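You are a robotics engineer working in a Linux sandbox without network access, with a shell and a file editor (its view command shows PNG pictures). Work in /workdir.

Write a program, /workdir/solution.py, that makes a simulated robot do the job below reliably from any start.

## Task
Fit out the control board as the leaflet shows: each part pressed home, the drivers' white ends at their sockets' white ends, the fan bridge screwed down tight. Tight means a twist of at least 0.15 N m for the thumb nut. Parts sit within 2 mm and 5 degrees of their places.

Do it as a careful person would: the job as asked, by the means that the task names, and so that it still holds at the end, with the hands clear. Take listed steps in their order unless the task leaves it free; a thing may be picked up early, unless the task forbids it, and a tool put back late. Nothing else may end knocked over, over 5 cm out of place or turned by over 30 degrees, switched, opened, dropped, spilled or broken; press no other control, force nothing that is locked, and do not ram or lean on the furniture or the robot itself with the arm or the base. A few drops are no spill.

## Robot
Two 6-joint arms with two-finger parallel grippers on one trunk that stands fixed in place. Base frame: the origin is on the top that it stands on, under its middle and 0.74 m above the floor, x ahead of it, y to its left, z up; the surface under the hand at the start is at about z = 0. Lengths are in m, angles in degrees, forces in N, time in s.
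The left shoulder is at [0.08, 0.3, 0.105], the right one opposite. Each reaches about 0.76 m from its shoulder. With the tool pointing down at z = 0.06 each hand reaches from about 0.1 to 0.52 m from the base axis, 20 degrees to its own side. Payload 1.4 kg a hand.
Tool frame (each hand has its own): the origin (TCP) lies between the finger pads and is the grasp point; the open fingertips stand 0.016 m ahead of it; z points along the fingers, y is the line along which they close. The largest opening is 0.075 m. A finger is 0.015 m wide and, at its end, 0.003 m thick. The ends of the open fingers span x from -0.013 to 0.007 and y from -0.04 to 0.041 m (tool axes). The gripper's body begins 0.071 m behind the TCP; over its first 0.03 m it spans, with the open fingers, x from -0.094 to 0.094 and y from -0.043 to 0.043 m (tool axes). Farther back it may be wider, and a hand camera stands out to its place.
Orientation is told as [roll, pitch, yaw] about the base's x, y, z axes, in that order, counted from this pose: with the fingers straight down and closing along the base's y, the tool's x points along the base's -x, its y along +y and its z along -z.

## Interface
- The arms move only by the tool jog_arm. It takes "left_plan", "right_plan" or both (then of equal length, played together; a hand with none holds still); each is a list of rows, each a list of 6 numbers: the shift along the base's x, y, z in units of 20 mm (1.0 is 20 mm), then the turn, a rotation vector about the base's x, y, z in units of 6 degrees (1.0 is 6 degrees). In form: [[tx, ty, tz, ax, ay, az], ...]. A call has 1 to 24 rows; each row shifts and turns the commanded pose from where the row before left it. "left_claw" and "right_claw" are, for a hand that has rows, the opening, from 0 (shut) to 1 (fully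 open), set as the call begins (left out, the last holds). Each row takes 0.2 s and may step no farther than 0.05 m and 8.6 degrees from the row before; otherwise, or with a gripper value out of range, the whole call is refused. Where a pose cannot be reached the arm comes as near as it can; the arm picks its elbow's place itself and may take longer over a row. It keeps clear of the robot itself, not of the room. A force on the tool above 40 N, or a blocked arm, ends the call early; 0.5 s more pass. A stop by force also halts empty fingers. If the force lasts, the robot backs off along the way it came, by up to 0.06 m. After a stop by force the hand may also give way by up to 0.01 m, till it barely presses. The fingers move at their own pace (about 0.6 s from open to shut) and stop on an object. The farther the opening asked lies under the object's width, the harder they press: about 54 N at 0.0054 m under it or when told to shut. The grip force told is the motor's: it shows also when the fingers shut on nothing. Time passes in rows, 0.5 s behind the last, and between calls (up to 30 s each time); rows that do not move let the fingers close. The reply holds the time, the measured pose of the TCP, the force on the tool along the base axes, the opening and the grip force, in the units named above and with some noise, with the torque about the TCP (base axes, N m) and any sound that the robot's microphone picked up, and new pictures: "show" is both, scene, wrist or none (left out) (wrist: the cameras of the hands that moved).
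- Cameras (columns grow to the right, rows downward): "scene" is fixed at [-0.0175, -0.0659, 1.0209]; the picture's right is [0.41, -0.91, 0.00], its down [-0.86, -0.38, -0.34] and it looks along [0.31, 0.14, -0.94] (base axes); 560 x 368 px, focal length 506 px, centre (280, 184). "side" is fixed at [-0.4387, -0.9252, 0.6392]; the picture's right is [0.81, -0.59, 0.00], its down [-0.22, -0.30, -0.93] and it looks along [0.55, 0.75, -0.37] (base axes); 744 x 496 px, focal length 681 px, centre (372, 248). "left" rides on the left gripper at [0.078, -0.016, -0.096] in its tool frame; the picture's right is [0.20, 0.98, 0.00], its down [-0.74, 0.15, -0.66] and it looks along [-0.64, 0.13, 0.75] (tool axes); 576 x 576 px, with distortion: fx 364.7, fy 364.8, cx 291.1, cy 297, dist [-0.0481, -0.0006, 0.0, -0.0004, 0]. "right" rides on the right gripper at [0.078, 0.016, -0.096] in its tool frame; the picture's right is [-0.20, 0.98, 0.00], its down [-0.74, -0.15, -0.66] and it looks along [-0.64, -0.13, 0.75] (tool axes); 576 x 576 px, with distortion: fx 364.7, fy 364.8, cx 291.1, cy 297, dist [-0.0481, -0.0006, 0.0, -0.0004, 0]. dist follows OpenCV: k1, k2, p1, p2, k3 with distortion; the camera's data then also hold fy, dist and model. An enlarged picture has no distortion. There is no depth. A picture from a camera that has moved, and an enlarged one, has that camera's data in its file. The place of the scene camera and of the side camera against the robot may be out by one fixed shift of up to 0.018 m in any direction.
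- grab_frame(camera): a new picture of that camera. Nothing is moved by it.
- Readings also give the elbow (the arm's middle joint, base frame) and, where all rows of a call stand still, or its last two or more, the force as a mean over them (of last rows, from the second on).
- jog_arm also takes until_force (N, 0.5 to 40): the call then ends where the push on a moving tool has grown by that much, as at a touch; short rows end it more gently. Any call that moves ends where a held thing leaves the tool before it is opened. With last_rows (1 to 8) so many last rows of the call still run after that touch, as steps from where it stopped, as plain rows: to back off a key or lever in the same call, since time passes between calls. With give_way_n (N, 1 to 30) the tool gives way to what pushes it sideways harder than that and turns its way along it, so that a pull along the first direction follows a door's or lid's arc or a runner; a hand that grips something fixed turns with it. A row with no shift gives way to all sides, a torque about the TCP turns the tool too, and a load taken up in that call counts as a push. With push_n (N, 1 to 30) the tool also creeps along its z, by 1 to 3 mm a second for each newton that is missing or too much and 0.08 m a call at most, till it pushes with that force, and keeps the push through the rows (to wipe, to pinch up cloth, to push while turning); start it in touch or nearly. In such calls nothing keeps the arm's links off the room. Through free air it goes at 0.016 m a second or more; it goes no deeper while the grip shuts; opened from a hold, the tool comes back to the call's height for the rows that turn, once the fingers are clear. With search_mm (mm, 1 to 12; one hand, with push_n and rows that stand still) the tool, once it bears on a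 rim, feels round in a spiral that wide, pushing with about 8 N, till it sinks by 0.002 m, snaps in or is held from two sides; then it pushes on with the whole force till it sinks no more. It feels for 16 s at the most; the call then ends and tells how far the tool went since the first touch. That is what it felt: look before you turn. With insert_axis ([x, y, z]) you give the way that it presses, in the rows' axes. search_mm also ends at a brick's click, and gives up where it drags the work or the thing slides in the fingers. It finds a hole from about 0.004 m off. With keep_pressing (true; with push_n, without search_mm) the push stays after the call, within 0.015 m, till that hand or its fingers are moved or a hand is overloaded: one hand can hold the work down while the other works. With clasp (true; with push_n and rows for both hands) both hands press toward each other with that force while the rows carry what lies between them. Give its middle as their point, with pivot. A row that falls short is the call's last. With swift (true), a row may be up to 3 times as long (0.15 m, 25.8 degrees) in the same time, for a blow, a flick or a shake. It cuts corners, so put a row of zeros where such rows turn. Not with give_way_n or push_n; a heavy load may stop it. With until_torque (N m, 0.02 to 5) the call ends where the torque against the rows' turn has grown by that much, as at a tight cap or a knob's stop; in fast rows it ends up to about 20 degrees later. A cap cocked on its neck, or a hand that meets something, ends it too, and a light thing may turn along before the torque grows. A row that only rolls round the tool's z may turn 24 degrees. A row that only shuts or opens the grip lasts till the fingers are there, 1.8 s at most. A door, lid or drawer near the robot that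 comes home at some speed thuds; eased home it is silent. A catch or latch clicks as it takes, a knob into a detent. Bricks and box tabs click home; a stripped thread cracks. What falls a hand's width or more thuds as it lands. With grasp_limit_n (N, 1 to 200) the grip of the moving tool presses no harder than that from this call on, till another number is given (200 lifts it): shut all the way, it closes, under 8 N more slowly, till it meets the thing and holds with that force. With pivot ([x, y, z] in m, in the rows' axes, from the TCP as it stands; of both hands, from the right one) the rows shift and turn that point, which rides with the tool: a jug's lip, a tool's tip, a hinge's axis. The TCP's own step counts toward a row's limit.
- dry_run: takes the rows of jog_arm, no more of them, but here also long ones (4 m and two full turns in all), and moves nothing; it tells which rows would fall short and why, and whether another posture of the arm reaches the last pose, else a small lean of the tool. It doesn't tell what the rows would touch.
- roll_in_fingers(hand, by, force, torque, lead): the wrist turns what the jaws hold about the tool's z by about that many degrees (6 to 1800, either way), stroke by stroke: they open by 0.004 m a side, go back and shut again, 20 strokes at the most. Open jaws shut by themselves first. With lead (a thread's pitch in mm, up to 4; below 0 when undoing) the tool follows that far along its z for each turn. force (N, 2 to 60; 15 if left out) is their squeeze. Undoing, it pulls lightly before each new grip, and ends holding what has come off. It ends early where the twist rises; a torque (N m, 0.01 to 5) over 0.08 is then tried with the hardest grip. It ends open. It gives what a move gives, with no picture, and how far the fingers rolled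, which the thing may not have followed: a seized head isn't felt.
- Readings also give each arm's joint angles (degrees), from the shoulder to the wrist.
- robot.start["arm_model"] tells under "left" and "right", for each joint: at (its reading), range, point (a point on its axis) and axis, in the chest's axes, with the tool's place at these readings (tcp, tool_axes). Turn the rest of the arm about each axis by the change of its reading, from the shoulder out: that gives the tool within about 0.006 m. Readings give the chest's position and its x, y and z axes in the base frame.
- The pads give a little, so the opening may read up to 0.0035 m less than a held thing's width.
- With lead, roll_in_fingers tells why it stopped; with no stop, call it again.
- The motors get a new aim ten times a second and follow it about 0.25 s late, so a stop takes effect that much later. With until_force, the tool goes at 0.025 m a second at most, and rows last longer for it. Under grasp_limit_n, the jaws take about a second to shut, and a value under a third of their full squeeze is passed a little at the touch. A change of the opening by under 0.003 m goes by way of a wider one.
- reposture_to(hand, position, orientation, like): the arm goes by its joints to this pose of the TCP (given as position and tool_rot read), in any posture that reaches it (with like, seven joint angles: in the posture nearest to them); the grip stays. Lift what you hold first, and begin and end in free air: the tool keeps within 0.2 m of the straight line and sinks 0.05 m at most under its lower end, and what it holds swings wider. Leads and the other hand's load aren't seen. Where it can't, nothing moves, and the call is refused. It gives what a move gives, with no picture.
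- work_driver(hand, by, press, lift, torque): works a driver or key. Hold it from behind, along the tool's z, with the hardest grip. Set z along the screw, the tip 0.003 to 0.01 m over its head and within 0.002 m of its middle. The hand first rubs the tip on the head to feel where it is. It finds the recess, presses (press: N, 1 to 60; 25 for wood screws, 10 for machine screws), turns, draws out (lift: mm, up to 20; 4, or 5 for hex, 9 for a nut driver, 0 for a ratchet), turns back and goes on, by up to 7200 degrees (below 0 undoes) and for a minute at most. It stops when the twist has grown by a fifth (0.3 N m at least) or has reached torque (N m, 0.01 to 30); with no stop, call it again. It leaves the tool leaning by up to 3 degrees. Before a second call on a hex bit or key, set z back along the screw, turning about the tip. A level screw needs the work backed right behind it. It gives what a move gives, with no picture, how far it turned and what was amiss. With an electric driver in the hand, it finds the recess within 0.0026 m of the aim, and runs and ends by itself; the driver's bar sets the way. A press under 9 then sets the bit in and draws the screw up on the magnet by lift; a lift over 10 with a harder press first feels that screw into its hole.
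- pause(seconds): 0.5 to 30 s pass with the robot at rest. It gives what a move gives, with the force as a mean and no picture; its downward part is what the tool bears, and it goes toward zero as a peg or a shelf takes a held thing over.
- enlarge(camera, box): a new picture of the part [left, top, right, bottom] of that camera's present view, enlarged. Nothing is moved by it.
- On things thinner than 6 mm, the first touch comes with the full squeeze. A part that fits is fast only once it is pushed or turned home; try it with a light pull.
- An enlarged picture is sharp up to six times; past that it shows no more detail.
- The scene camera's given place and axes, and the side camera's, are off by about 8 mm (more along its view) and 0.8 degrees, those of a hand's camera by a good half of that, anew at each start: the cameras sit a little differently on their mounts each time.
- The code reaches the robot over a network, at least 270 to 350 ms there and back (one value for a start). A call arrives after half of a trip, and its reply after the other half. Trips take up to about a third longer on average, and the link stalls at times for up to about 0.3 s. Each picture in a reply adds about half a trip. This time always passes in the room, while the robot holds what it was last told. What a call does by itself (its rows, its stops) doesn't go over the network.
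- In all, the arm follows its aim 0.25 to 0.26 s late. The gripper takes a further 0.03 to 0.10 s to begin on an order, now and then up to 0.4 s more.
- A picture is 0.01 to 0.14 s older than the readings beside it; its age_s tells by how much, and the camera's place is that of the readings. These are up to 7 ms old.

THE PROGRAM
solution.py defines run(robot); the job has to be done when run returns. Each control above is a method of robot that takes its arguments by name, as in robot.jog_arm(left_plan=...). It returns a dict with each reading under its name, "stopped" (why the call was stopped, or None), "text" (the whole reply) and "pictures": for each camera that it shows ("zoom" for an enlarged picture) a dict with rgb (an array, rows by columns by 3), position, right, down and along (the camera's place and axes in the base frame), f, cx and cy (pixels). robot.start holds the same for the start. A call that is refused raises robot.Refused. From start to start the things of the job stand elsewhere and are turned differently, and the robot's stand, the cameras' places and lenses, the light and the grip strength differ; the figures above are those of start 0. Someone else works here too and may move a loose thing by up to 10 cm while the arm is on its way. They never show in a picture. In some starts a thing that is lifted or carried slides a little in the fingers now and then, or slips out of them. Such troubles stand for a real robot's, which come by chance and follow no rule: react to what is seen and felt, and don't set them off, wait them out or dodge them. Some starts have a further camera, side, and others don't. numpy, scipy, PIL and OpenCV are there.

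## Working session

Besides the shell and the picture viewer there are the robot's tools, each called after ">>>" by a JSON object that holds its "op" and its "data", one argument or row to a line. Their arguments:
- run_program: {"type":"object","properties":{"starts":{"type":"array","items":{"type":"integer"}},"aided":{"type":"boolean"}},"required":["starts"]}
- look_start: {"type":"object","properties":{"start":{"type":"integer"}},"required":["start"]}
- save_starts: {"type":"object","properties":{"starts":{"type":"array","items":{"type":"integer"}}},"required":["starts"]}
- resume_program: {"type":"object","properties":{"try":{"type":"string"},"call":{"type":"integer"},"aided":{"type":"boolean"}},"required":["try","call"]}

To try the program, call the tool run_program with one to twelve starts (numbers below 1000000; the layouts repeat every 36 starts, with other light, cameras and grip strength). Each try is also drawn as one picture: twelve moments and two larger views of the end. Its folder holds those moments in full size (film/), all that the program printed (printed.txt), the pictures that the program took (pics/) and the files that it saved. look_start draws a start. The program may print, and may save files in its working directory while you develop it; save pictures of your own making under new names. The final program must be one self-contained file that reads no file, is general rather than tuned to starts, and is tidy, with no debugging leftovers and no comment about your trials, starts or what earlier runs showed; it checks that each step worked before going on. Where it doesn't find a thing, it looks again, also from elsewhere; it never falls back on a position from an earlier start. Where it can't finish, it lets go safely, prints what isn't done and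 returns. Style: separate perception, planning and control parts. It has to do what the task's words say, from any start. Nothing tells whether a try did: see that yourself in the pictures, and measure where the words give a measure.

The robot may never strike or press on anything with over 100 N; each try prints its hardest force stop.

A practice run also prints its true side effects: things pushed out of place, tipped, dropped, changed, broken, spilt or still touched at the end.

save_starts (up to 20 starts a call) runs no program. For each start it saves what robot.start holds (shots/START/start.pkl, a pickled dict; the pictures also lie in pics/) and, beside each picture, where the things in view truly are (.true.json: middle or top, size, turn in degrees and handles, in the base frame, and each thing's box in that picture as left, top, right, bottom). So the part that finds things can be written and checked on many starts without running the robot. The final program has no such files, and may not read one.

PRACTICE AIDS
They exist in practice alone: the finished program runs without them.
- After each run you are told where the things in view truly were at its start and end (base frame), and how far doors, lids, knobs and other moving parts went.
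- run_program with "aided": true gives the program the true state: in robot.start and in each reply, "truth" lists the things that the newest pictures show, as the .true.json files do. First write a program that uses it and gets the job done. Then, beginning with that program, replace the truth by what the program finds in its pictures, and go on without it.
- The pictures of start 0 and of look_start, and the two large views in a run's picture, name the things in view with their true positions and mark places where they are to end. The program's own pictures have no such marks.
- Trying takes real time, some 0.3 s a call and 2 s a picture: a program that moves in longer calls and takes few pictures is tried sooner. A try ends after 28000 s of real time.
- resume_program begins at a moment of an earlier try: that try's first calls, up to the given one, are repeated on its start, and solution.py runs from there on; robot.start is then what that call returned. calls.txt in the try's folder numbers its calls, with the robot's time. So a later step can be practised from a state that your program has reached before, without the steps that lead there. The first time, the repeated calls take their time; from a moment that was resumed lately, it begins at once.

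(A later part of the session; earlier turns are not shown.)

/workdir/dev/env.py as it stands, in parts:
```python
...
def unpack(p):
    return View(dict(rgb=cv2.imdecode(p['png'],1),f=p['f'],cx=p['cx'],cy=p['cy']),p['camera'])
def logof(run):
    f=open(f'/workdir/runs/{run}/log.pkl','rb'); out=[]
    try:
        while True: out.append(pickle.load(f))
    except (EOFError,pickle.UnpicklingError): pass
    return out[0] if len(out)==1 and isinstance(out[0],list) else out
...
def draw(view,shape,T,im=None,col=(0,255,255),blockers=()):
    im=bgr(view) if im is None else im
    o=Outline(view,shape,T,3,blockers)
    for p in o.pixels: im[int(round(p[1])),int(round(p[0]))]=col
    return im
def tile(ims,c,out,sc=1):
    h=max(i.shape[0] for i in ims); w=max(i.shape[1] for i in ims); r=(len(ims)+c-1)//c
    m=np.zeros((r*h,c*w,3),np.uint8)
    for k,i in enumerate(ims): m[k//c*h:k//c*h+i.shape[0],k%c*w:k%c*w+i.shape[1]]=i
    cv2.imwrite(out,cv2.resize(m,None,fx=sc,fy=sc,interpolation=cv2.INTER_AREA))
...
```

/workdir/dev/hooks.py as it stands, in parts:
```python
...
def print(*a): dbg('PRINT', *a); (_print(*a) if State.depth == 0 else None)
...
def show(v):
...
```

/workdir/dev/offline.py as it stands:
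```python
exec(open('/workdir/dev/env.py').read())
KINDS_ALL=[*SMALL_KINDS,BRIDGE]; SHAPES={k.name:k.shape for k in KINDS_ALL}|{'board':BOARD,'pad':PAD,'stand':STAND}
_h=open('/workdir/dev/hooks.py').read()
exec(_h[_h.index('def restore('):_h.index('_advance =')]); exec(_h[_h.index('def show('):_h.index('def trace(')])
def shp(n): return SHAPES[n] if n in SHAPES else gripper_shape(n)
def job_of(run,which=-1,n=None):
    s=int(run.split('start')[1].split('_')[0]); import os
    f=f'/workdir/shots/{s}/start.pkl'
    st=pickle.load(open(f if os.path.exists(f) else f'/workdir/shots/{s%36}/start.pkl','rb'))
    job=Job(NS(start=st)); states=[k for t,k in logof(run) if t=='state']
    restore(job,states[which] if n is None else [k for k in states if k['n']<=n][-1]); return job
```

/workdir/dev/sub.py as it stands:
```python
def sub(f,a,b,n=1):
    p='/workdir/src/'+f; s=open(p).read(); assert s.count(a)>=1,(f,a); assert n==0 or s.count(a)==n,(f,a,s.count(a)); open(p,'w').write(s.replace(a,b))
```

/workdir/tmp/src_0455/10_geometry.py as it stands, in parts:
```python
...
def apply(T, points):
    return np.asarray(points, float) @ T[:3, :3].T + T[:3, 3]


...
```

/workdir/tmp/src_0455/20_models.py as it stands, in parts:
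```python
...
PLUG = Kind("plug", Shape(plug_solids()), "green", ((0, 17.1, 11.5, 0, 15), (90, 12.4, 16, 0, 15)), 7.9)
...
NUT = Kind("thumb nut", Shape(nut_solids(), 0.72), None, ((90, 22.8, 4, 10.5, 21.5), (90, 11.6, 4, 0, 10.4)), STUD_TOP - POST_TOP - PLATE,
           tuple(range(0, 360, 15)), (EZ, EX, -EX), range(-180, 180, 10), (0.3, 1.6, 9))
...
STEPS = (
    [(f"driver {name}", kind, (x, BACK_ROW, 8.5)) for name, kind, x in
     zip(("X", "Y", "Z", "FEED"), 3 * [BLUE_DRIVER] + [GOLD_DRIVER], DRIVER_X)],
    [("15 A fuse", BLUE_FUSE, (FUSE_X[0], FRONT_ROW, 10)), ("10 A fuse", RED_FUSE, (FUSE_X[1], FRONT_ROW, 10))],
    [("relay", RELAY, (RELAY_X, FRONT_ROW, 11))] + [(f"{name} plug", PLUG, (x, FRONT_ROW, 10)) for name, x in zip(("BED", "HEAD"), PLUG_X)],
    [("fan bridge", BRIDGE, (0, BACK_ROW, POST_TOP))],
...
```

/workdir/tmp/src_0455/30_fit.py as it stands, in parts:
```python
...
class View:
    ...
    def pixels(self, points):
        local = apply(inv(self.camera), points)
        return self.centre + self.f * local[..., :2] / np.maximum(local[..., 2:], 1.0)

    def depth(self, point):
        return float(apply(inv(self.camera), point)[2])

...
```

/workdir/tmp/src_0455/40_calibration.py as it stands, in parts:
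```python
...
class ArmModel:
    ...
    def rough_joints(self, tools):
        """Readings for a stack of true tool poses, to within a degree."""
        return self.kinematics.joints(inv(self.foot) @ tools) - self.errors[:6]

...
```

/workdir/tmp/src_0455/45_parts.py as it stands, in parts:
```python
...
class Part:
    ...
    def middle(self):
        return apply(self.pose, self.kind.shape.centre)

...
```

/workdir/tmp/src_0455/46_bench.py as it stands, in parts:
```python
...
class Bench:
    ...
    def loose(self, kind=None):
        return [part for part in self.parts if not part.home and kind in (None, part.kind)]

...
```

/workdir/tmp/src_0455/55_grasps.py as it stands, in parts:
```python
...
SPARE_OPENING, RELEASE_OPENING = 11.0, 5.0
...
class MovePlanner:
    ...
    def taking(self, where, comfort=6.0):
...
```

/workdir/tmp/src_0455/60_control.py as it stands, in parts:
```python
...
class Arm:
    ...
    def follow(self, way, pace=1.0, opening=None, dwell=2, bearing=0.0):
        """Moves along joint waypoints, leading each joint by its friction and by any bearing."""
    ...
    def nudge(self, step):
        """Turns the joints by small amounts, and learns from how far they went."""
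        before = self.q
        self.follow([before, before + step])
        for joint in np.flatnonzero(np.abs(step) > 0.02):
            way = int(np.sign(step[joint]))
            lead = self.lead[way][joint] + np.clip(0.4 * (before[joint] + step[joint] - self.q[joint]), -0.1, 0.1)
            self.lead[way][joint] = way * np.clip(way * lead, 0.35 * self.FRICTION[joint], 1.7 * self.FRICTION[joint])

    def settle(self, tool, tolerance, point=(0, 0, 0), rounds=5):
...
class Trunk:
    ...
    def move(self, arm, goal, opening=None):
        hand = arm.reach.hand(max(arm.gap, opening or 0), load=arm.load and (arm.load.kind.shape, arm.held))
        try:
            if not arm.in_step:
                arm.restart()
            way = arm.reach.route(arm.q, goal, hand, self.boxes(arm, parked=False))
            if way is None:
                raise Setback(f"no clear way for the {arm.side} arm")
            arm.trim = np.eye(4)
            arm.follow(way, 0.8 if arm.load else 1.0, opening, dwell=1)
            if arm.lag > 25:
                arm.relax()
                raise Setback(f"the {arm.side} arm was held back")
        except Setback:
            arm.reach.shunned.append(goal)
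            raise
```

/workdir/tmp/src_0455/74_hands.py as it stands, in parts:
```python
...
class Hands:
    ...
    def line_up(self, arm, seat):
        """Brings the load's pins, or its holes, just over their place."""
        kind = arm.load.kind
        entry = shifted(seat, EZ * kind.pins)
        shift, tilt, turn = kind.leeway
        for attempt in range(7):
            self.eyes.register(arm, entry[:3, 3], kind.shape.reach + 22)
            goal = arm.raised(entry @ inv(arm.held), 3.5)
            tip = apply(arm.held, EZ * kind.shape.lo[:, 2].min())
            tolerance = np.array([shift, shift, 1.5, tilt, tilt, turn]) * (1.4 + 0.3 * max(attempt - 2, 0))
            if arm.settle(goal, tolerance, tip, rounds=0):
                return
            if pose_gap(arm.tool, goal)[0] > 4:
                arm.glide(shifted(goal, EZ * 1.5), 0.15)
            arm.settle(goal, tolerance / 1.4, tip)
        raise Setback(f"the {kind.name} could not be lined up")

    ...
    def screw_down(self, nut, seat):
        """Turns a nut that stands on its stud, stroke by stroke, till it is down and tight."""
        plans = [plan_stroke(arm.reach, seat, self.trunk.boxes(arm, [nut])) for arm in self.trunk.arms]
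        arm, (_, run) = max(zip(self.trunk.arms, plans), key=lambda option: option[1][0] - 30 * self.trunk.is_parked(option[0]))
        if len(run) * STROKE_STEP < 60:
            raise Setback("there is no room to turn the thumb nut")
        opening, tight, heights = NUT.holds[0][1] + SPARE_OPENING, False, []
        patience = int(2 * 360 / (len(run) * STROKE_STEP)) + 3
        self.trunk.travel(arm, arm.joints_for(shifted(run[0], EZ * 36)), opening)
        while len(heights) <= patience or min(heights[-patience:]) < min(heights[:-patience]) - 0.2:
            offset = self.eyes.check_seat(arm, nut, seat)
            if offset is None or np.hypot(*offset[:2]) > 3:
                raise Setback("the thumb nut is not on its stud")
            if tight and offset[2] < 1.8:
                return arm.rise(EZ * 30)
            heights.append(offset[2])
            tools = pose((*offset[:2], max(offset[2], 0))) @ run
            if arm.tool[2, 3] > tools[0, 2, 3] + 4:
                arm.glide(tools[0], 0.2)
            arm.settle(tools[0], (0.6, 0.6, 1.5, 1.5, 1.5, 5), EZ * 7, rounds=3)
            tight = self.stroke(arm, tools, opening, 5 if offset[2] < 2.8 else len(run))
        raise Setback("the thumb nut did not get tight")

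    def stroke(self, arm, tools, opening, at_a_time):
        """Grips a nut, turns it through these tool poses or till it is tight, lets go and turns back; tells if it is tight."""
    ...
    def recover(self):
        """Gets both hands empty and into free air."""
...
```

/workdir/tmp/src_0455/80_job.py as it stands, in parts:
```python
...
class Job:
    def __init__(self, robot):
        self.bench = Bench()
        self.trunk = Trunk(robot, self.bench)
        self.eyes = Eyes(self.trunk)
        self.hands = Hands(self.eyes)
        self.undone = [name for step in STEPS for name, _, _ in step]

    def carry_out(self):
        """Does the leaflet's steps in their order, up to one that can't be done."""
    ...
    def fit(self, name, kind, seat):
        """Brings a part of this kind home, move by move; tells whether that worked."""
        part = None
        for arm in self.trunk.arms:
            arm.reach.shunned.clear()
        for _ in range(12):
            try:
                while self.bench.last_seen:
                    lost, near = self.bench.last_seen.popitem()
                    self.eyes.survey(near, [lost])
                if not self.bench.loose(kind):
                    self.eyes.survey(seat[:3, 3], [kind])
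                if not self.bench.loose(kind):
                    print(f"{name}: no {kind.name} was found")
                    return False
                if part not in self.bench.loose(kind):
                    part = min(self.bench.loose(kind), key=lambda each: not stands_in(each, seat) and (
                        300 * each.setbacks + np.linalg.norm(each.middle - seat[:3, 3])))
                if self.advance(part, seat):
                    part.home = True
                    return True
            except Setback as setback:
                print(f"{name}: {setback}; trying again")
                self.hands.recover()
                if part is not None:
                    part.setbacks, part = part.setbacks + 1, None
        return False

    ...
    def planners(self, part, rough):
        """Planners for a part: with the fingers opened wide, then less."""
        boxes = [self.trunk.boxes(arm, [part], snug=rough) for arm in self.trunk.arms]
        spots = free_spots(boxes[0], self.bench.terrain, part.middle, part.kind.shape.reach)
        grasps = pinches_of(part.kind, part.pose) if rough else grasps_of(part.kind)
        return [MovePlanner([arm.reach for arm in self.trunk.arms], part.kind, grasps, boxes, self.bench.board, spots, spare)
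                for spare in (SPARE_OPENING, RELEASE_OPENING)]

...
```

```bash
cd /workdir && cat src/45_parts.py; sed -n 1,266p src/30_fit.py
```

```text
# ======================================================================================
# Perception: the parts and what else lies about
# ======================================================================================

@dataclass(eq=False)
class Part:
    """A part as last seen.

    `covariance` tells how sure its pose is, `misses` how often in a row it could not be taken,
    and `rests` how it has been set down so far.
    """
    kind: Kind
    pose: np.ndarray
    covariance: np.ndarray
    home: bool = False
    setbacks: int = 0
    misses: int = 0
    rests: tuple = ()

    @property
    def middle(self):
        return apply(self.pose, self.kind.shape.centre)

    @property
    def corners(self):
        return apply(self.pose, self.kind.shape.corners)


@dataclass
class Sighting:
    """A part fitted to pictures, the evidence for it, and the least share of its edges that they show."""
    part: Part
    evidence: float
    support: float


def like_poses(kind, where):
    return np.array([where @ pose(rotation=rot(EZ * turn)) for turn in kind.turns])


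def offset_from(kind, where, wanted):
    """How a part's pose differs from a wanted one, whichever way round it may be: shift and turn."""
    return min((difference(where, each) for each in like_poses(kind, wanted)), key=lambda step: np.linalg.norm(step[3:]))


def loosened(covariance, shift, turn):
    return covariance + np.linalg.inv(belief(shift, turn))


def rotations_of(kind):
    ups = (EZ,) if kind is BRIDGE else (EZ, -EZ, EX) if kind is NUT else (EZ, -EZ, EX, -EX, EY, -EY)
    span = kind.turns[1] if len(kind.turns) > 1 else 360
    step = min(15, 260 / kind.shape.reach)
    return [rot(EZ * heading) @ rot_between(up, EZ) for up in ups
            for heading in np.arange(0, span if up[2] else 360, step)]


def track(view, kind, expected, prior, blockers, radius=9.0):
    """Fits a part that is about where it is expected, and searches round there if it fits badly."""
    fit = fit_shape(view, kind.shape, expected, prior, 3.0, blockers)
    if fit.support < 0.65 and radius:
        rotations = [rot(turn) @ expected[:3, :3] for turn in (np.zeros(3), *(10 * np.eye(3)), *(-10 * np.eye(3)))]
        for start in search_shape(view, kind.shape, kind.colour, apply(expected, kind.shape.centre), rotations, radius, blockers):
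            other = fit_shape(view, kind.shape, start, prior / 6, 2.5, blockers, expected=expected)
            fit = other if other.evidence > fit.evidence + 10 else fit
    return fit


def fit_in_views(views, kind, start, radius):
    """Fits a part in several views (view, blockers) in turn; in the first it may lie `radius` from its start."""
    where, covariance, evidence, support = start, np.linalg.inv(belief(8, 8)), 0.0, []
    for view, blockers in views:
        fit = track(view, kind, where, np.linalg.inv(covariance), blockers, radius)
        where, covariance, radius = fit.pose, loosened(np.linalg.inv(fit.information), 1.2, 0.5), 7.0
        evidence += fit.evidence + COLOUR_WEIGHT * colour_evidence(view, kind, where, blockers)
        support.append(fit.support)
    return Sighting(Part(kind, where, covariance), evidence, min(support))


def identify(views, kinds, centre, radius=12.0, guess=None):
    """The parts of these kinds that may lie round a point, the likeliest first."""
    found = [fit_in_views(views, guess.kind, guess.pose, radius)] if guess else []
    for kind, first in itertools.product(kinds, range(len(views))[-2:]):
        ordered = views[first:] + views[:first]
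        view, blockers = ordered[0]
        starts = search_shape(view, kind.shape, kind.colour, centre, rotations_of(kind), radius, blockers, keep=6)
        found += [fit_in_views(ordered, kind, start, 0) for start in starts]
    if found:
        best = max(found, key=lambda sighting: sighting.evidence).part
        turned = [rot(axis * turn) for axis in np.eye(3) for turn in (180, -18, 18)] if len(best.kind.rests) > 1 else []
        shape = best.kind.shape
        middle = pose((*shape.corners[shape.corners[:, 2] == shape.corners[:, 2].max(), :2].mean(0), shape.centre[2]))
        found += [fit_in_views(views, best.kind, best.pose @ middle @ pose(rotation=turn) @ inv(middle), 7) for turn in turned]
    return sorted(found, key=lambda sighting: -sighting.evidence)


def lead_of(sightings):
    """By how much evidence the first sighting beats the best that is turned otherwise."""
    best = sightings[0]
    rivals = [other.evidence for other in sightings
              if np.linalg.norm(offset_from(best.part.kind, other.part.pose, best.part.pose)[3:]) > 30]
    return best.evidence - max(rivals, default=0.0)


def find_in_seat(view, kind, seat, blockers):
    """Fits a part that stands in its place, home or not; if it fits badly, it may be cocked."""
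    starts = [shifted(seat, EZ * share * kind.pins) for share in (0, 0.4, 0.8)]
    fits = [fit_shape(view, kind.shape, start, belief((0.5, 0.5, 3), 3), 2.5, blockers) for start in starts]
    if max(fit.support for fit in fits) < 0.7:
        for start, axis in itertools.product(starts[1:], (EX, -EX, EY, -EY)):
            cocked = start @ pose(-EZ * kind.pins, rot(axis * min(14, 180 / kind.shape.reach))) @ pose(EZ * kind.pins)
            fits.append(fit_shape(view, kind.shape, cocked, belief((1, 1, 2), 6), 2.5, blockers))
    return max(fits, key=lambda fit: fit.evidence)


# ======================================================================================
# Perception: pictures and fitting shapes to them
# ======================================================================================

COLOUR_WEIGHT = 0.3


class View:
    """An undistorted picture and the pose of the camera that took it."""

    def __init__(self, picture, camera):
        self.rgb = picture["rgb"].astype(np.float32)
        self.f, self.centre = float(picture["f"]), np.array([picture["cx"], picture["cy"]], float) - 0.5
        self.camera = camera
        self.size = np.array(self.rgb.shape[1::-1])
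        self._blurred = {}

    def blurred(self, sigma):
        if sigma not in self._blurred:
            self._blurred[sigma] = cv2.GaussianBlur(self.rgb, (0, 0), sigma)
        return self._blurred[sigma]

    def pixels(self, points):
        local = apply(inv(self.camera), points)
        return self.centre + self.f * local[..., :2] / np.maximum(local[..., 2:], 1.0)

    def depth(self, point):
        return float(apply(inv(self.camera), point)[2])

    def slopes(self, pixels):
        return (pixels - self.centre) / self.f

    def rays(self, pixels):
        slopes = self.slopes(np.asarray(pixels, float))
        return np.concatenate([slopes, np.ones_like(slopes[..., :1])], -1) @ self.camera[:3, :3].T

    def on_level(self, pixels, height):
        rays = self.rays(pixels)
        return self.camera[:3, 3] + rays * (height - self.camera[2, 3]) / np.minimum(rays[..., 2:], -1e-3)

    def contains(self, pixels, margin=0.0):
        return np.all((pixels >= margin) & (pixels <= self.size - 1 - margin), axis=-1)

    def hidden(self, pixels, depths, blockers):
        """Which pixels show one of the blockers (shape, pose) in front of these depths."""
        out = np.zeros(len(pixels), bool)
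        for shape, where in blockers:
            out |= shape.cast(inv(self.camera) @ where, self.slopes(pixels))[1] < depths
        return out


def camera_pose(picture):
    axes = np.column_stack([picture[k] for k in ("right", "down", "along")])
    return pose(np.array(picture["position"]) * 1000, Rotation.from_matrix(axes).as_matrix())


def sample(image, pixels):
    pixels = pixels.astype(np.float32)
    return cv2.remap(image, pixels[..., 0], pixels[..., 1], cv2.INTER_LINEAR, borderMode=cv2.BORDER_REPLICATE)


class Outline:
    """Points on the edges of a shape that a view shows, and the materials on either side."""

    def __init__(self, view, shape, where, spacing, blockers=(), coarse=False):
        in_camera = inv(view.camera) @ where
        eye = inv(in_camera)[:3, 3]
        facing = (shape.face_normals @ eye > shape.face_offsets)[shape.edge_faces]
        shown = np.where(shape.smooth, facing[:, 0] != facing[:, 1], facing.any(1))
        shown = np.where(shape.decal, facing[:, 1], shown) & ~(shape.fine & coarse)
        ends = view.pixels(apply(where, shape.ends))
        shown &= (ends.max(1) > 0).all(1) & (ends.min(1) < view.size).all(1)
        along = ends[:, 1] - ends[:, 0]
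        wanted = np.minimum(np.linalg.norm(along, axis=1), 2000) * shown / spacing
        counts = np.diff(np.floor(np.r_[0, np.cumsum(wanted)] + 0.5)).astype(int)
        edge = np.repeat(np.arange(len(counts)), counts)
        share = (np.arange(len(edge)) - np.repeat(np.cumsum(counts) - counts, counts) + 0.5) / counts[edge]
        points = shape.edge_points(edge, share, eye)
        pixels = view.pixels(apply(where, points))
        inside = view.contains(pixels, 3)
        edge, share, points, pixels = edge[inside], share[inside], points[inside], pixels[inside]
        depths = apply(in_camera, points)[:, 2]
        normals = unit(along[edge][:, ::-1] * [1, -1])
        aside = normals * (0.5 + 0.5 * shape.radius[edge] * view.f / depths)[:, None]
        face, depth = shape.cast(in_camera, view.slopes(np.concatenate([pixels - aside, pixels + aside])))
        face, depth = face.reshape(2, -1), depth.reshape(2, -1)
        own = (face // shape.faces_each == shape.edge_faces[edge, 0] // shape.faces_each) & (face >= 0)
        keep = own.any(0) & (own | (depth > depths - 0.6)).all(0)
        materials = np.where(face >= 0, shape.face_materials[face], 0)
        parallel = np.sum(shape.face_normals[face[0]] * shape.face_normals[face[1]], axis=1) > 0.9
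        keep &= ~((materials[0] == materials[1]) & parallel)
        keep[keep] = ~view.hidden(pixels[keep], depths[keep] - 0.5, blockers)
        self.edge, self.share, self.points = edge[keep], share[keep], points[keep]
        self.pixels, self.normals, self.materials = pixels[keep], normals[keep], materials[:, keep]

    def __len__(self):
        return len(self.edge)

    def responses(self, view, span, step):
        """How much the picture looks like each edge at offsets across it, and its plain slope."""
        offsets = np.arange(-span - 3, span + 4) * step
        spots = self.pixels[:, None] + self.normals[:, None] * offsets[:, None]
        along = (self.normals[:, ::-1] * [1, -1])[:, None] * 1.5 * step
        image = view.blurred(0.7 * step)
        colour = (sample(image, spots - along) + sample(image, spots) + sample(image, spots + along)) / 3
        slope = (colour[:, 4:-2] - colour[:, 2:-4])
        mean = (colour[:, :-6] + colour[:, 6:] + colour[:, 3:-3]) / 3
        level = np.linalg.norm(mean, axis=2) + 60
        hue = unit(mean + 4)
        shade = np.sum(slope * hue, axis=2)
        tint = slope - shade[..., None] * hue
        before, after = self.materials
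        order = np.sign(SHADE_RANK[after] - SHADE_RANK[before]) * (np.abs(SHADE_RANK[after] - SHADE_RANK[before]) > 1)
        change = HUES[after] - HUES[before]
        change = unit(change) * (np.linalg.norm(change, axis=1, keepdims=True) > 0.12)
        shade = np.where(order[:, None] == 0, np.abs(shade), np.maximum(shade * order[:, None], -0.25 * shade * order[:, None]))
        tinted = np.einsum("pok,pk->po", tint, change)
        tinted = np.where(change.any(1)[:, None], tinted, 0.5 * np.linalg.norm(tint, axis=2))
        return np.maximum(shade + 2.0 * tinted, 0) / level, np.linalg.norm(slope, axis=2)

    def candidates(self, view, span, step, count=3):
        """Offsets in pixels of the likeliest edges near each point, and their strengths (0 to 1)."""
        response, slope = self.responses(view, span + 1, step)
        peaks = (slope[:, 1:-1] >= slope[:, :-2]) & (slope[:, 1:-1] > slope[:, 2:])
        strength = response[:, 1:-1] * peaks
        best = np.argsort(-strength, axis=1)[:, :count]
        left, middle, right = (np.take_along_axis(slope, best + k, 1) for k in range(3))
        offsets = best - span + np.clip(0.5 * (right - left) / np.maximum(2 * middle - left - right, 1e-6), -0.5, 0.5)
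        strength = np.take_along_axis(strength, best, 1) ** 2
        return offsets * step, strength / (strength + 0.07 ** 2)

    def jacobian(self, view, where):
        """Pixels across each edge per mm of shift and per degree of turn of the shape."""
        lever = self.points @ where[:3, :3].T
        local = apply(inv(view.camera), lever + where[:3, 3])
        sideways = np.sum(self.normals * local[:, :2], axis=1) / local[:, 2]
        gradient = (np.c_[self.normals, -sideways] * view.f / local[:, 2:]) @ view.camera[:3, :3].T
        return np.c_[gradient, np.radians(np.cross(lever, gradient))]


@dataclass
class Fit:
    """A fitted pose, its information matrix, and how well the picture bears it out."""
    pose: np.ndarray
    information: np.ndarray
    support: float = 0.0
    evidence: float = 0.0
    points: int = 0

    def spread(self):
        return np.sqrt(np.diag(np.linalg.inv(self.information)))


def belief(shift, turn):
    """Information matrix of a pose that is known to within so many mm and degrees."""
    return np.diag(np.r_[np.broadcast_to(shift, 3), np.broadcast_to(turn, 3)] ** -2.0)


def fit_shape(view, shape, start, prior, reach=1.5, blockers=(), expected=None, quick=False):
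    """Moves a shape from its start pose till its edges lie on the picture's, up to `reach` mm away."""
    expected = start if expected is None else expected
    scale = view.f / max(view.depth(apply(start, shape.centre)), 60.0)
    ranges = [max(reach * scale, 3.0)]
    while ranges[-1] > 4.0:
        ranges.append(ranges[-1] / (2.5 if quick else 2.0))
    where, information = start, prior
    for search in ranges + ([] if quick else [2.5]):
        step = max(1, int(round(search / 7)))
        outline = Outline(view, shape, where, 7.0 if quick or step > 1 else 4.0, blockers, coarse=search > 1.2 * scale)
        if len(outline) < 12:
            return Fit(where, prior)
        offsets, strengths = outline.candidates(view, int(np.ceil(search / step)), step)
        J = outline.jacobian(view, where)
        bias, move = difference(expected, where), np.zeros(6)
        for width in np.maximum(search * np.array([0.6, 0.45, 0.35, 0.25, 0.2]), 0.6):
            misses = offsets - (J @ move)[:, None]
            weights = strengths * np.exp(-0.5 * (misses / width) ** 2)
            total = weights.sum(1)
            target = (weights * offsets).sum(1) / (total + 1e-9)
            weight = total / (total + 0.25) / (4 * width) ** 2
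            information = J.T @ (J * weight[:, None]) + prior
            move = np.linalg.solve(information, J.T @ (weight * target) + prior @ bias)
        where = nudged(where, move)
    misses = offsets - (J @ move)[:, None]
    found = np.minimum((strengths * np.exp(-0.5 * (misses / 1.2) ** 2)).max(1) / shape.crispness, 1.1)
    contrast = outline.materials[0] != outline.materials[1]
    length = (7.0 if quick else 4.0) / scale
    evidence = length * np.sum(found - np.where(contrast, 0.45, 0.2))
    return Fit(where, information, float(found[contrast].mean()) if contrast.any() else 0.0, evidence, len(outline))


def likeness(rgb, material):
    """How much each colour looks like the material, whatever its shading (0 to 1)."""
    colour = np.float32(MATERIALS[material][0])
    tint, wanted = rgb - rgb.mean(-1, keepdims=True), colour - colour.mean()
    strength = np.linalg.norm(tint, axis=-1)
    off_hue = np.degrees(np.arccos(np.clip(tint @ unit(wanted) / (strength + 1e-3), -1, 1)))
    saturation = strength / (np.linalg.norm(rgb, axis=-1) + 25) / (np.linalg.norm(wanted) / np.linalg.norm(colour))
    return np.clip((24 - off_hue) / 10, 0, 1) * np.clip((saturation - 0.35) / 0.2, 0, 1)


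def covered(view, shape, where, spacing):
    """Pixels on a grid that the shape covers, their materials and their depths."""
    corners = view.pixels(apply(where, shape.corners))
    lo, hi = np.maximum(corners.min(0), 0), np.minimum(corners.max(0), view.size - 1)
    grid = np.stack(np.meshgrid(*(np.arange(np.ceil(a / spacing), b / spacing) for a, b in zip(lo, hi))), -1)
    grid = grid.reshape(-1, 2) * spacing
    face, depth = shape.cast(inv(view.camera) @ where, view.slopes(grid))
    return grid[face >= 0], shape.face_materials[face[face >= 0]], depth[face >= 0]


def colour_evidence(view, kind, where, blockers=()):
    """Area in mm2 of the picture whose colour speaks for the part being there, less that against."""
    if kind.colour is None:
        return 0.0
    scale = view.f / view.depth(apply(where, kind.shape.centre))
    pixels, materials, depths = covered(view, kind.shape, where, 0.6 * scale)
    seen = ~view.hidden(pixels, depths, blockers)
    if not seen.any():
        return 0.0
    alike = likeness(sample(view.blurred(0.7), pixels[None, seen])[0], kind.colour)
    body = materials[seen] == MATERIAL_INDEX[kind.colour]
    return 0.36 * float(np.sum(np.where(body, 1.3 * alike - 0.3, 0.3 - 0.8 * alike)))


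def search_shape(view, shape, colour, centre, rotations, radius, blockers=(), keep=8):
    """Slides a shape, in each rotation, over the picture round a point; the best poses first."""
    depth, grain = view.depth(centre), max(shape.reach / 45, 1.0)
    zoom = min(2.0 / grain * depth / view.f, 1.0)
    slide, half = int(radius * zoom * view.f / depth), int((radius + shape.reach * 1.2 + 3) * zoom * view.f / depth)
    corner = view.pixels(centre) - half / zoom
    grid = np.stack(np.meshgrid(*2 * [np.arange(2 * half + 1)]), -1) / zoom + corner
    image = sample(view.blurred(round(max(0.45 / zoom, 0.5), 1)), grid)
    in_front = [blocker for blocker in blockers if blocker[0] not in (BOARD, STAND, PAD)]
    usable = view.contains(grid) & ~view.hidden(grid.reshape(-1, 2), depth + 10, in_front).reshape(grid.shape[:2])
    level = np.linalg.norm(cv2.blur(image, (5, 5)), axis=2) + 60
    dx, dy = (cv2.Sobel(image, cv2.CV_32F, a, 1 - a) / 4 for a in (1, 0))
    angles = np.radians(np.arange(8) * 22.5)
    slopes = np.array([np.linalg.norm(dx * np.cos(a) + dy * np.sin(a), axis=2) / level for a in angles], np.float32)
    slopes = np.maximum(slopes - 0.7 * np.roll(slopes, 4, axis=0), 0) ** 2
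    maps = [cv2.GaussianBlur(cv2.dilate(s / (s + 0.1 ** 2), np.ones((2, 2))), (0, 0), 0.8) - 0.3 for s in slopes]
    alike = likeness(image, colour) if colour else np.full(usable.shape, 0.375)
    maps = np.array(maps + [1.3 * alike - 0.3, 0.3 - 0.8 * alike], np.float32) * usable
    windows = sliding_window_view(maps, (2 * slide + 1, 2 * slide + 1), axis=(1, 2))
    found, pitch = [], 1.5 * grain * view.f / depth
    for rotation in rotations:
        where = pose(centre - rotation @ shape.centre, rotation)
        outline = Outline(view, shape, where, pitch, coarse=True)
        inner, materials, _ = covered(view, shape, where, pitch if colour else 99)
        direction = np.round(np.degrees(np.arctan2(outline.normals[:, 1], outline.normals[:, 0])) / 22.5).astype(int) % 8
        layer = np.r_[direction, np.where(materials == MATERIAL_INDEX.get(colour), 8, 9)]
        weights = np.r_[np.where(outline.materials[0] == outline.materials[1], 0.8, 1.5), np.full(len(inner), 2.25 * COLOUR_WEIGHT)]
        spots = np.round((np.concatenate([outline.pixels, inner]) - corner) * zoom).astype(int) - slide
        spots = np.clip(spots, 0, windows.shape[1] - 1)
        score = np.tensordot(np.float32(weights), windows[layer, spots[:, 1], spots[:, 0]], 1)
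        row, column = np.unravel_index(score.argmax(), score.shape)
        shift = view.camera[:3, :2] @ (np.array([column, row]) - slide) / zoom * depth / view.f
        found.append((float(score.max()), shifted(where, shift)))
    found.sort(key=lambda item: -item[0])
    best = []
    for _, where in found:
        if len(best) < keep and all(pose_gap(where, other)[1] > 25 for other in best):
            best.append(where)
    return best
```

```bash
cd /workdir && cat dev/env.py | head -40; cat > dev/t100.py <<'EOF'
exec(open('/workdir/dev/offline.py').read())
run,side,a,b=sys.argv[1],sys.argv[2],int(sys.argv[3]),int(sys.argv[4])
for t,k in logof(run):
    if t=='call' and a<=k['n']<=b and side+'_contact_force' in k['reply']:
        r=k['reply']; print(k['n'],k['name'],np.round(np.array(r[side+'_position'])*1000,1),r[side+'_contact_force'],r[side+'_torque'],r[side+'_finger_gap'])
EOF
python3 dev/t100.py 028_start99 left 324 370
```

```text
import sys,pickle,time,glob
sys.path.insert(0,'/workdir/dev')
for f in sorted(glob.glob('/workdir/src/*.py')): exec(compile(open(f).read(),f,'exec'))
from util import pics
from types import SimpleNamespace as NS
np.set_printoptions(precision=2,suppress=True,linewidth=170)
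def unpack(p):
    return View(dict(rgb=cv2.imdecode(p['png'],1),f=p['f'],cx=p['cx'],cy=p['cy']),p['camera'])
def logof(run):
    f=open(f'/workdir/runs/{run}/log.pkl','rb'); out=[]
    try:
        while True: out.append(pickle.load(f))
    except (EOFError,pickle.UnpicklingError): pass
    return out[0] if len(out)==1 and isinstance(out[0],list) else out
def bgr(view): return np.clip(view.rgb[...,::-1],0,255).astype(np.uint8).copy()
def draw(view,shape,T,im=None,col=(0,255,255),blockers=()):
    im=bgr(view) if im is None else im
    o=Outline(view,shape,T,3,blockers)
    for p in o.pixels: im[int(round(p[1])),int(round(p[0]))]=col
    return im
def tile(ims,c,out,sc=1):
    h=max(i.shape[0] for i in ims); w=max(i.shape[1] for i in ims); r=(len(ims)+c-1)//c
    m=np.zeros((r*h,c*w,3),np.uint8)
    for k,i in enumerate(ims): m[k//c*h:k//c*h+i.shape[0],k%c*w:k%c*w+i.shape[1]]=i
    cv2.imwrite(out,cv2.resize(m,None,fx=sc,fy=sc,interpolation=cv2.INTER_AREA))
import json
def picfile(f):
    p=json.load(open(f[:-4]+'.json')); p['rgb']=cv2.imread(f)[...,::-1].copy()
    for k in('position','right','down','along'): p[k]=np.array(p[k])
    return p
def scatter(series,xr,yr,size=(300,230),xstep=1,ystep=0.5,title=''):
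    im=np.full((size[1],size[0],3),255,np.uint8)
    X=lambda x:int((x-xr[0])/(xr[1]-xr[0])*(size[0]-1)); Y=lambda y:int((yr[1]-y)/(yr[1]-yr[0])*(size[1]-1))
    for x in np.arange(np.ceil(xr[0]/xstep)*xstep,xr[1],xstep): cv2.line(im,(X(x),0),(X(x),size[1]),(210,210,210) if abs(x)>1e-9 else (90,90,90))
    for y in np.arange(np.ceil(yr[0]/ystep)*ystep,yr[1],ystep): cv2.line(im,(0,Y(y)),(size[0],Y(y)),(210,210,210) if abs(y)>1e-9 else (90,90,90))
    for pts,col in series:
        for x,y in pts:
            if np.isfinite(x+y): cv2.circle(im,(X(x),Y(y)),2,col,-1)
    cv2.putText(im,title,(3,12),0,0.45,(0,0,0)); cv2.rectangle(im,(0,0),(size[0]-1,size[1]-1),(0,0,0))
    return im
325 jog_arm [340.2   9.9  99.4] [1.5, -4.1, 0.4] [-0.05, 0.06, -0.02] 0.0178
326 jog_arm [296.8 -20.3  67.4] [1.1, -2.9, -1.2] [-0.01, 0.02, -0.05] 0.0178
328 jog_arm [295.7 -20.4  56.1] [-0.9, -2.8, -0.5] [0.07, -0.02, 0.0] 0.0178
329 jog_arm [295.7 -20.6  56. ] [-1.1, -3.1, 1.0] [0.08, 0.11, -0.02] 0.0178
330 jog_arm [295.6 -20.7  56. ] [0.0, -1.5, -0.2] [0.07, 0.01, -0.03] 0.0178
331 jog_arm [295.8 -20.6  56.1] [-0.4, -1.9, -0.4] [0.04, 0.01, 0.05] 0.0178
332 jog_arm [295.8 -20.5  56.1] [-0.2, -1.2, -0.7] [0.07, -0.04, 0.05] 0.0178
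333 jog_arm [295.8 -20.5  56.1] [-0.7, -2.1, -0.4] [0.1, 0.06, 0.01] 0.0178
335 jog_arm [296.  -20.4  55.9] [-1.9, -1.6, -0.9] [0.04, -0.02, 0.02] 0.0178
336 jog_arm [296.  -20.4  55.8] [-0.6, -2.3, 1.2] [0.06, 0.05, 0.01] 0.0178
337 jog_arm [295.7 -20.5  55.6] [-0.9, -2.3, 0.0] [0.06, -0.04, 0.03] 0.0178
338 jog_arm [294.9 -20.8  54.8] [-0.5, 0.8, -1.1] [-0.03, -0.06, -0.03] 0.0178
339 jog_arm [295.9 -20.4  55.6] [-1.2, 1.4, 0.7] [0.01, -0.02, 0.02] 0.0178
341 jog_arm [295.8 -20.5  55.4] [-0.8, -1.0, 1.0] [0.04, -0.01, 0.01] 0.0178
342 jog_arm [295.7 -20.6  55.1] [-0.9, 0.4, 1.4] [0.09, 0.12, 0.0] 0.0178
343 jog_arm [295.6 -20.8  55.1] [-1.0, 1.0, 0.9] [-0.02, 0.1, -0.02] 0.0178
344 jog_arm [295.8 -20.7  55.2] [-1.3, 1.1, 0.9] [0.03, 0.02, 0.02] 0.0178
345 jog_arm [295.6 -20.8  55.2] [-1.1, -0.2, 0.5] [0.02, 0.04, 0.02] 0.0178
347 jog_arm [295.2 -21.1  54.7] [-0.6, -0.1, -0.2] [-0.01, -0.09, 0.05] 0.0178
348 jog_arm [295.6 -21.1  55.1] [-0.4, -1.6, -0.6] [0.07, -0.04, 0.0] 0.0178
349 jog_arm [295.8 -21.   54.8] [-2.2, -1.0, 0.1] [0.02, 0.03, -0.02] 0.0178
350 jog_arm [295.9 -21.1  54.7] [-1.8, -0.1, 0.2] [-0.03, 0.0, 0.01] 0.0178
351 jog_arm [295.8 -20.9  54.7] [-0.9, 4.5, 0.6] [-0.09, 0.11, -0.03] 0.0178
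353 jog_arm [295.7 -20.8  54.7] [-1.0, -0.9, 0.0] [0.01, 0.07, -0.03] 0.0178
354 jog_arm [295.5 -20.9  54.6] [-0.6, 1.1, 1.7] [-0.02, 0.14, -0.04] 0.0178
355 jog_arm [295.3 -21.   54.4] [-0.7, 3.3, 0.7] [-0.05, -0.04, 0.02] 0.0178
356 jog_arm [296.3 -21.2  55.1] [-1.9, -1.2, -0.1] [-0.01, 0.06, 0.0] 0.0178
357 jog_arm [296.2 -21.   54.6] [-1.7, -1.0, 0.1] [-0.02, -0.02, 0.04] 0.0178
359 jog_arm [296.2 -20.6  54.3] [-1.7, -0.8, 1.5] [0.02, 0.1, -0.02] 0.0178
360 jog_arm [295.9 -20.6  54. ] [-1.9, 1.3, 0.6] [-0.02, 0.05, -0.02] 0.0178
361 jog_arm [295.9 -20.8  54.2] [-2.8, 1.8, 1.3] [-0.02, 0.06, -0.03] 0.0178
362 jog_arm [295.4 -21.   54.1] [-1.1, -0.1, 1.2] [-0.01, 0.1, -0.05] 0.0178
363 jog_arm [295.4 -20.7  53.8] [-1.0, 2.7, 0.3] [-0.01, -0.05, -0.01] 0.0178
365 jog_arm [295.  -20.6  53.5] [-1.6, 0.4, 0.5] [0.01, 0.06, -0.05] 0.0178
366 jog_arm [295.1 -20.8  53.4] [-2.3, 3.1, 0.2] [-0.04, -0.05, 0.01] 0.0178
367 jog_arm [295.1 -20.8  53.3] [0.3, 2.6, 0.7] [-0.02, -0.09, -0.01] 0.0178
368 jog_arm [295.2 -20.7  53.3] [-2.4, 1.8, -0.5] [-0.02, -0.03, -0.01] 0.0178
369 jog_arm [295.1 -20.7  53.4] [-0.7, 2.0, -0.2] [0.0, -0.08, -0.05] 0.0178
370 jog_arm [294.8 -20.9  53.5] [-0.7, -1.3, 0.8] [0.03, 0.09, -0.03] 0.0178
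```

```bash
cd /workdir && cat > dev/t101.py <<'EOF'
exec(open('/workdir/dev/offline.py').read())
run=sys.argv[1]; ns=[int(a) for a in sys.argv[2:]]
ims=[]
for t,k in logof(run):
    if t=='fit' and k['n'] in ns:
        v=unpack(k['view']); s=shp(k['shape'])
        im=draw(v,s,k['pose'],blockers=[(shp(n),w) for n,w in k['blockers']])
        c=v.pixels(apply(k['pose'],s.centre)).astype(int); r=int(v.f*20/v.depth(k['pose'][:3,3]))
        pad=cv2.copyMakeBorder(im,400,400,400,400,0)
        ims.append(cv2.resize(pad[c[1]+400-r:c[1]+400+r,c[0]+400-r:c[0]+400+r],(450,450)))
        print(k['n'],k['caller'],np.round(k['pose'][:3,3],1),np.round(k['pose'][:3,:3].T.ravel(),2))
tile(ims,3,'/workdir/tmp/v.png')
EOF
python3 dev/t101.py 028_start99 87 88 94 100 105 114
```

```text
87 measure_load [-3.  -1.1 18.3] [ 0.    1.    0.01  0.65 -0.    0.76  0.76  0.   -0.65]
88 measure_load [-2.5 -1.1 17.5] [ 0.    1.    0.    0.65 -0.    0.76  0.76  0.   -0.65]
94 measure_load [-2.3 -1.2 17.2] [ 0.    1.    0.    0.65 -0.    0.76  0.76  0.   -0.65]
100 measure_load [-2.2 -0.2 16.6] [-0.    1.    0.01  0.63 -0.    0.78  0.78  0.01 -0.63]
105 measure_load [ 1.4 -1.8 16. ] [-0.03  1.    0.04  0.75 -0.    0.66  0.66  0.05 -0.75]
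114 measure_load [ 1.7 -1.3 15.2] [-0.03  1.    0.04  0.74 -0.    0.67  0.67  0.05 -0.74]
```

View /workdir/tmp/v.png

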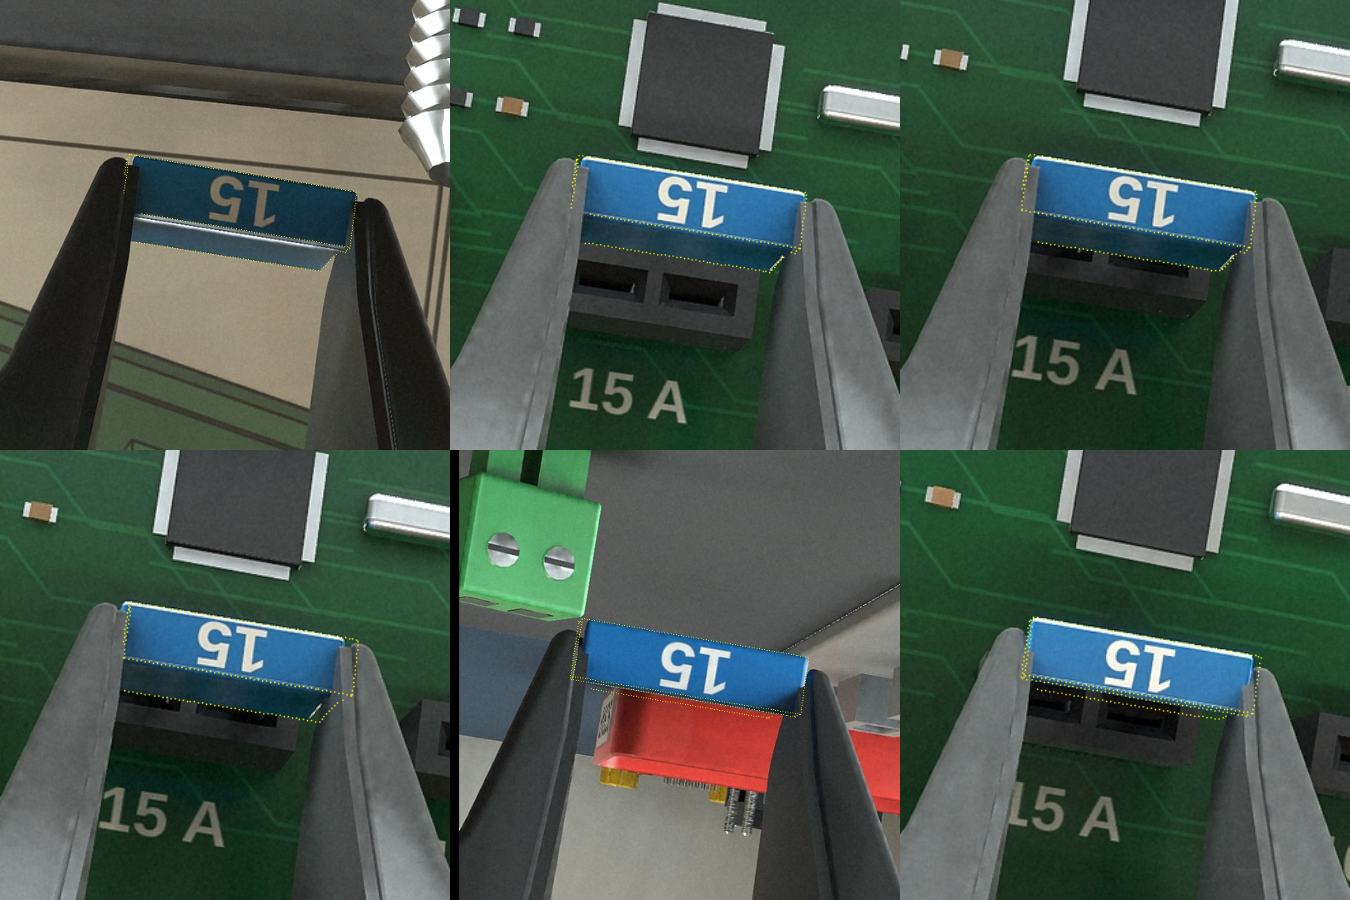

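```bash
cd /workdir && cp -r src tmp/src_0555 && grep -n "Kind(" -A3 src/20_models.py | cut -c1-220 | head -50; cat > dev/t102.py <<'EOF'
exec(open('/workdir/dev/offline.py').read())
job=job_of('028_start113',n=800)
for p in job.bench.loose(): print(show(p))
part=min(job.bench.loose(PLUG),key=lambda p:p.middle[1])
for pl in job.planners(part,True):
    costs,sources=pl.taking(part.pose,16)
    print('finite',np.isfinite(costs).sum(1))
    for a in (0,1):
        ks=np.flatnonzero(np.isfinite(costs[a])); ks=ks[np.argsort((costs[a]+pl.grasps.costs)[ks])]
        for k in ks[:400:8]:
            T=sources[a,k]@pl.grasps.poses[k]
            print(a,round(costs[a,k]+pl.grasps.costs[k],1),np.round(job.trunk.arms[a].model.rough_joints(T)),np.round(T[:3,2],2),np.round(T[:3,0],2))
    break
EOF
python3 dev/t102.py
```

```text
148:BLUE_DRIVER, GOLD_DRIVER = (Kind(f"{colour} driver", Shape(driver_solids(colour)), colour,
149-                                 ((0, 15.2, 19, 0, 14), (90, 20.4, 15, 0, 9)), 6) for colour in ("blue", "gold"))
150:BLUE_FUSE, RED_FUSE = (Kind(f"{name} fuse", Shape(fuse_solids(colour)), colour, ((0, 19.1, 4.6, 0, 12.4), (90, 4.9, 18, 0, 12.4)),
151-                            6.5, (0, 180), (rot(3 * EX) @ EY, rot(-3 * EX) @ -EY)) for name, colour in (("blue", "sky"), ("red", "red")))
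152:RELAY = Kind("relay", Shape(relay_solids()), "yellow", ((0, 22.6, 14, 0, 25), (90, 15.2, 21, 0, 25)), 9)
153:PLUG = Kind("plug", Shape(plug_solids()), "green", ((0, 17.1, 11.5, 0, 15), (90, 12.4, 16, 0, 15)), 7.9)
154:BRIDGE = Kind("fan bridge", Shape(bridge_solids()), "orange", ((90, 44.2, 30, 0, 6),), STUD_TOP - POST_TOP,
155-              (0, 180), (EZ,), range(-30, 31, 5), (0.55, 0.8, 0.35))
156:NUT = Kind("thumb nut", Shape(nut_solids(), 0.72), None, ((90, 22.8, 4, 10.5, 21.5), (90, 11.6, 4, 0, 10.4)), STUD_TOP - POST_TOP - PLATE,
157-           tuple(range(0, 360, 15)), (EZ, EX, -EX), range(-180, 180, 10), (0.3, 1.6, 9))
158-SMALL_KINDS = (BLUE_DRIVER, GOLD_DRIVER, RELAY, PLUG, BLUE_FUSE, RED_FUSE, NUT)
159-BOARD, STAND, PAD = Shape(board_solids()), Shape(stand_solids()), Shape([block(0, 0, 124, 96, 0, 5, "pink", radius=1)])
thumb nut@[206. -98.  11.] up[ 0. -0.  1.]
plug@[ 127. -318.   11.] up[ 0. -0.  1.]
thumb nut@[185.  58.  11.] up[-0. -0.  1.]
fan bridge@[553. 231.   8.] up[-0.  0.  1.]
finite [ 0 21]
1 2.9 [-64.   1. 144.  67.  79.  23.] [-0.04  0.57 -0.82] [-0.06  0.82  0.57]
1 4.8 [-56.   3. 142.  67.  80.  20.] [-0.14  0.56 -0.82] [-0.2   0.79  0.57]
1 7.4 [-39. -12. 144.  67.  86.  19.] [-0.19  0.28 -0.94] [-0.53  0.78  0.34]
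```

```bash
cd /workdir && cat > dev/p1.py <<'EOF'
exec(open('/workdir/dev/sub.py').read())
sub('60_control.py','''            lead = self.lead[way][joint] + np.clip(0.4 * (before[joint] + step[joint] - self.q[joint]), -0.1, 0.1)
            self.lead[way][joint] = way * np.clip(way * lead, 0.35 * self.FRICTION[joint], 1.7 * self.FRICTION[joint])
''','''            self.lead[way][joint] += np.clip(0.45 * (before[joint] + step[joint] - self.q[joint]), -0.15, 0.15)
        self.bound_leads(0.0, 3.2)

    def bound_leads(self, least, most):
        """Keeps the learned leads between these multiples of the usual friction."""
        self.lead = {way: way * np.clip(way * lead, least * self.FRICTION, most * self.FRICTION) for way, lead in self.lead.items()}
''')
sub('60_control.py','''            arm.trim = np.eye(4)
            arm.follow(way''','''            arm.trim = np.eye(4)
            arm.bound_leads(0.5, 1.6)
            arm.follow(way''')
sub('74_hands.py','(1.4 + 0.3 * max(attempt - 2, 0))','(1.4 + 0.45 * max(attempt - 2, 0))')
sub('74_hands.py','''        opening, tight, heights = NUT.holds[0][1] + SPARE_OPENING, False, []''','''        opening, tight_strokes, heights = NUT.holds[0][1] + SPARE_OPENING, 0, []''')
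sub('74_hands.py','''            if tight and offset[2] < 1.8:''','''            if tight_strokes and offset[2] < min(1 + 0.8 * tight_strokes, 3.4):''')
sub('74_hands.py','''            tight = self.stroke(arm, tools, opening, 5 if offset[2] < 2.8 else len(run))
''','''            tight = self.stroke(arm, tools, opening, 5 if offset[2] < 2.8 or tight_strokes else len(run))
            tight_strokes = tight_strokes + 1 if tight else 0
''')
sub('80_job.py','''        self.undone = [name for step in STEPS for name, _, _ in step]
''','''        self.undone = [name for step in STEPS for name, _, _ in step]
        self.patience = 30  # setbacks after which the job is given up
''')
sub('80_job.py','''        for _ in range(12):
            try:''','''        for _ in range(min(10, self.patience)):
            try:''')
sub('80_job.py','''                self.hands.recover()
                if part is not None:''','''                self.hands.recover()
                self.patience -= 1
                if part is not None:''')
EOF
python3 dev/p1.py; grep -n "class Kind" -A22 src/20_models.py; cat dev/e11.py dev/cap.py dev/build.sh; grep -n "NUT\|nut" runs/028_start99/debug.txt | grep check_seat | tail -32 | sed 's/.*->//' | cut -c1-30 | tr '\n' ' '
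```

```text
128:class Kind:
129-    """A sort of part.
130-
131-    Each of its `holds` is a pair of faces for the fingers: the heading of the line across them, their
132-    distance apart, their length, and their lower and upper edges. `pins` is how far the part goes into
133-    its place, `turns` are the turns about z that leave it the same, `rests` the axes that may point
134-    up when it is set down, and `leans` the angles from straight above at which it may be gripped.
135-    `leeway` tells how closely it has to be lined up with its place: shift, tilt and turn.
136-    """
137-    name: str
138-    shape: Shape
139-    colour: str
140-    holds: tuple
141-    pins: float
142-    turns: tuple = (0,)
143-    rests: tuple = (EZ, EX, -EX, EY, -EY)
144-    leans: range = range(-180, 180, 5)
145-    leeway: tuple = (0.3, 1.6, 1.2)
146-
147-
148-BLUE_DRIVER, GOLD_DRIVER = (Kind(f"{colour} driver", Shape(driver_solids(colour)), colour,
149-                                 ((0, 15.2, 19, 0, 14), (90, 20.4, 15, 0, 9)), 6) for colour in ("blue", "gold"))
150-BLUE_FUSE, RED_FUSE = (Kind(f"{name} fuse", Shape(fuse_solids(colour)), colour, ((0, 19.1, 4.6, 0, 12.4), (90, 4.9, 18, 0, 12.4)),
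# only the part nearest to a spot
NEAR = {5: [((130, -317), 'BED plug', PLUG)], 29: [((146, -285), 'fuse', None)], 8: [((133, -227), 'fuse', None)], 24: [((139, 239), 'driver', None)], 32: [((484, -46), 'fuse', None)], 31: [((547, -326), 'fuse', None)]}
State.cap = 1100
def carry_out(self):
    self.eyes.calibrate(); self.eyes.survey()
    for spot, _, _ in NEAR[start_number() % 36]:
        part = min(self.bench.parts, key=lambda p: np.linalg.norm(p.middle[:2] - spot)); dbg('CHOSEN', show(part))
        for other in self.bench.loose(part.kind): other.setbacks = 6 * (other is not part)
        name, kind, place = next(s for step in STEPS for s in step if s[1] is part.kind)
        if self.fit(name, kind, self.bench.board @ pose(place)): self.undone.remove(name)
Job.carry_out = carry_out
State.cap = 2900
#!/bin/bash
# build.sh [dev files...]: sources, then any development additions
cd /workdir; cat src/*.py "$@" > solution.py; python3 -m py_compile solution.py && wc -l solution.py
 [-0.11  0.18  5.78 -0.59 -0.0  [ 0.14  0.33  5.57  0.43  0.0  [-0.04  0.7   8.23 -0.99  0.0  [-0.16 -0.48  6.31 -0.06  0.1  [ 0.01 -0.05  5.65  0.53 -0.1  [-0.15 -0.28  5.12 -0.12 -0.1  [-0.03 -0.64  4.81 -0.69 -0.5  [-0.28 -0.41  4.12 -0.53 -0.2  [-0.03 -0.55  3.74 -0.75 -0.8  [ 0.08 -0.52  3.1  -0.71 -0.8  [ 0.07 -0.5   2.67 -0.72 -0.9  [-0.19 -0.54  2.56 -0.63 -0.2  [-0.24 -0.45  2.44 -0.68 -0.3  [-0.28 -0.41  2.4  -0.6  -0.1  [-0.16 -0.43  2.41 -0.81 -0.4  [-0.1  -0.53  2.51 -0.73 -0.6  [-0.01 -0.5   2.5  -0.77 -0.8  [-0.01 -0.57  2.67 -0.79 -0.5  [0.01 0.06 1.54 1.12 0.   0.0  [-0.01 -0.52  1.39 -0.05  0.2  [ 0.23  0.1   5.76  0.49 -0.4  [-0.23  0.14  5.57  0.76  0.3  [-0.31  0.02  5.11  0.47  0.4  [-0.29  0.1   4.61  0.67  0.2  [ 0.08 -0.41  4.48 -0.14  0.1  [ 0.3  -0.28  4.06  0.25 -0.2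  [-0.05 -0.06  3.28  0.44  0.1  [ 0.1  -0.27  2.93  0.2  -0.0  [ 0.31 -0.33  2.5   0.15 -0.2  [ 0.22 -0.21  1.96  0.44 -0.3  [ 0.17 -0.11  1.27  0.53 -0.1  [ 0.01 -0.41  1.18 -0.1   0.1 
```

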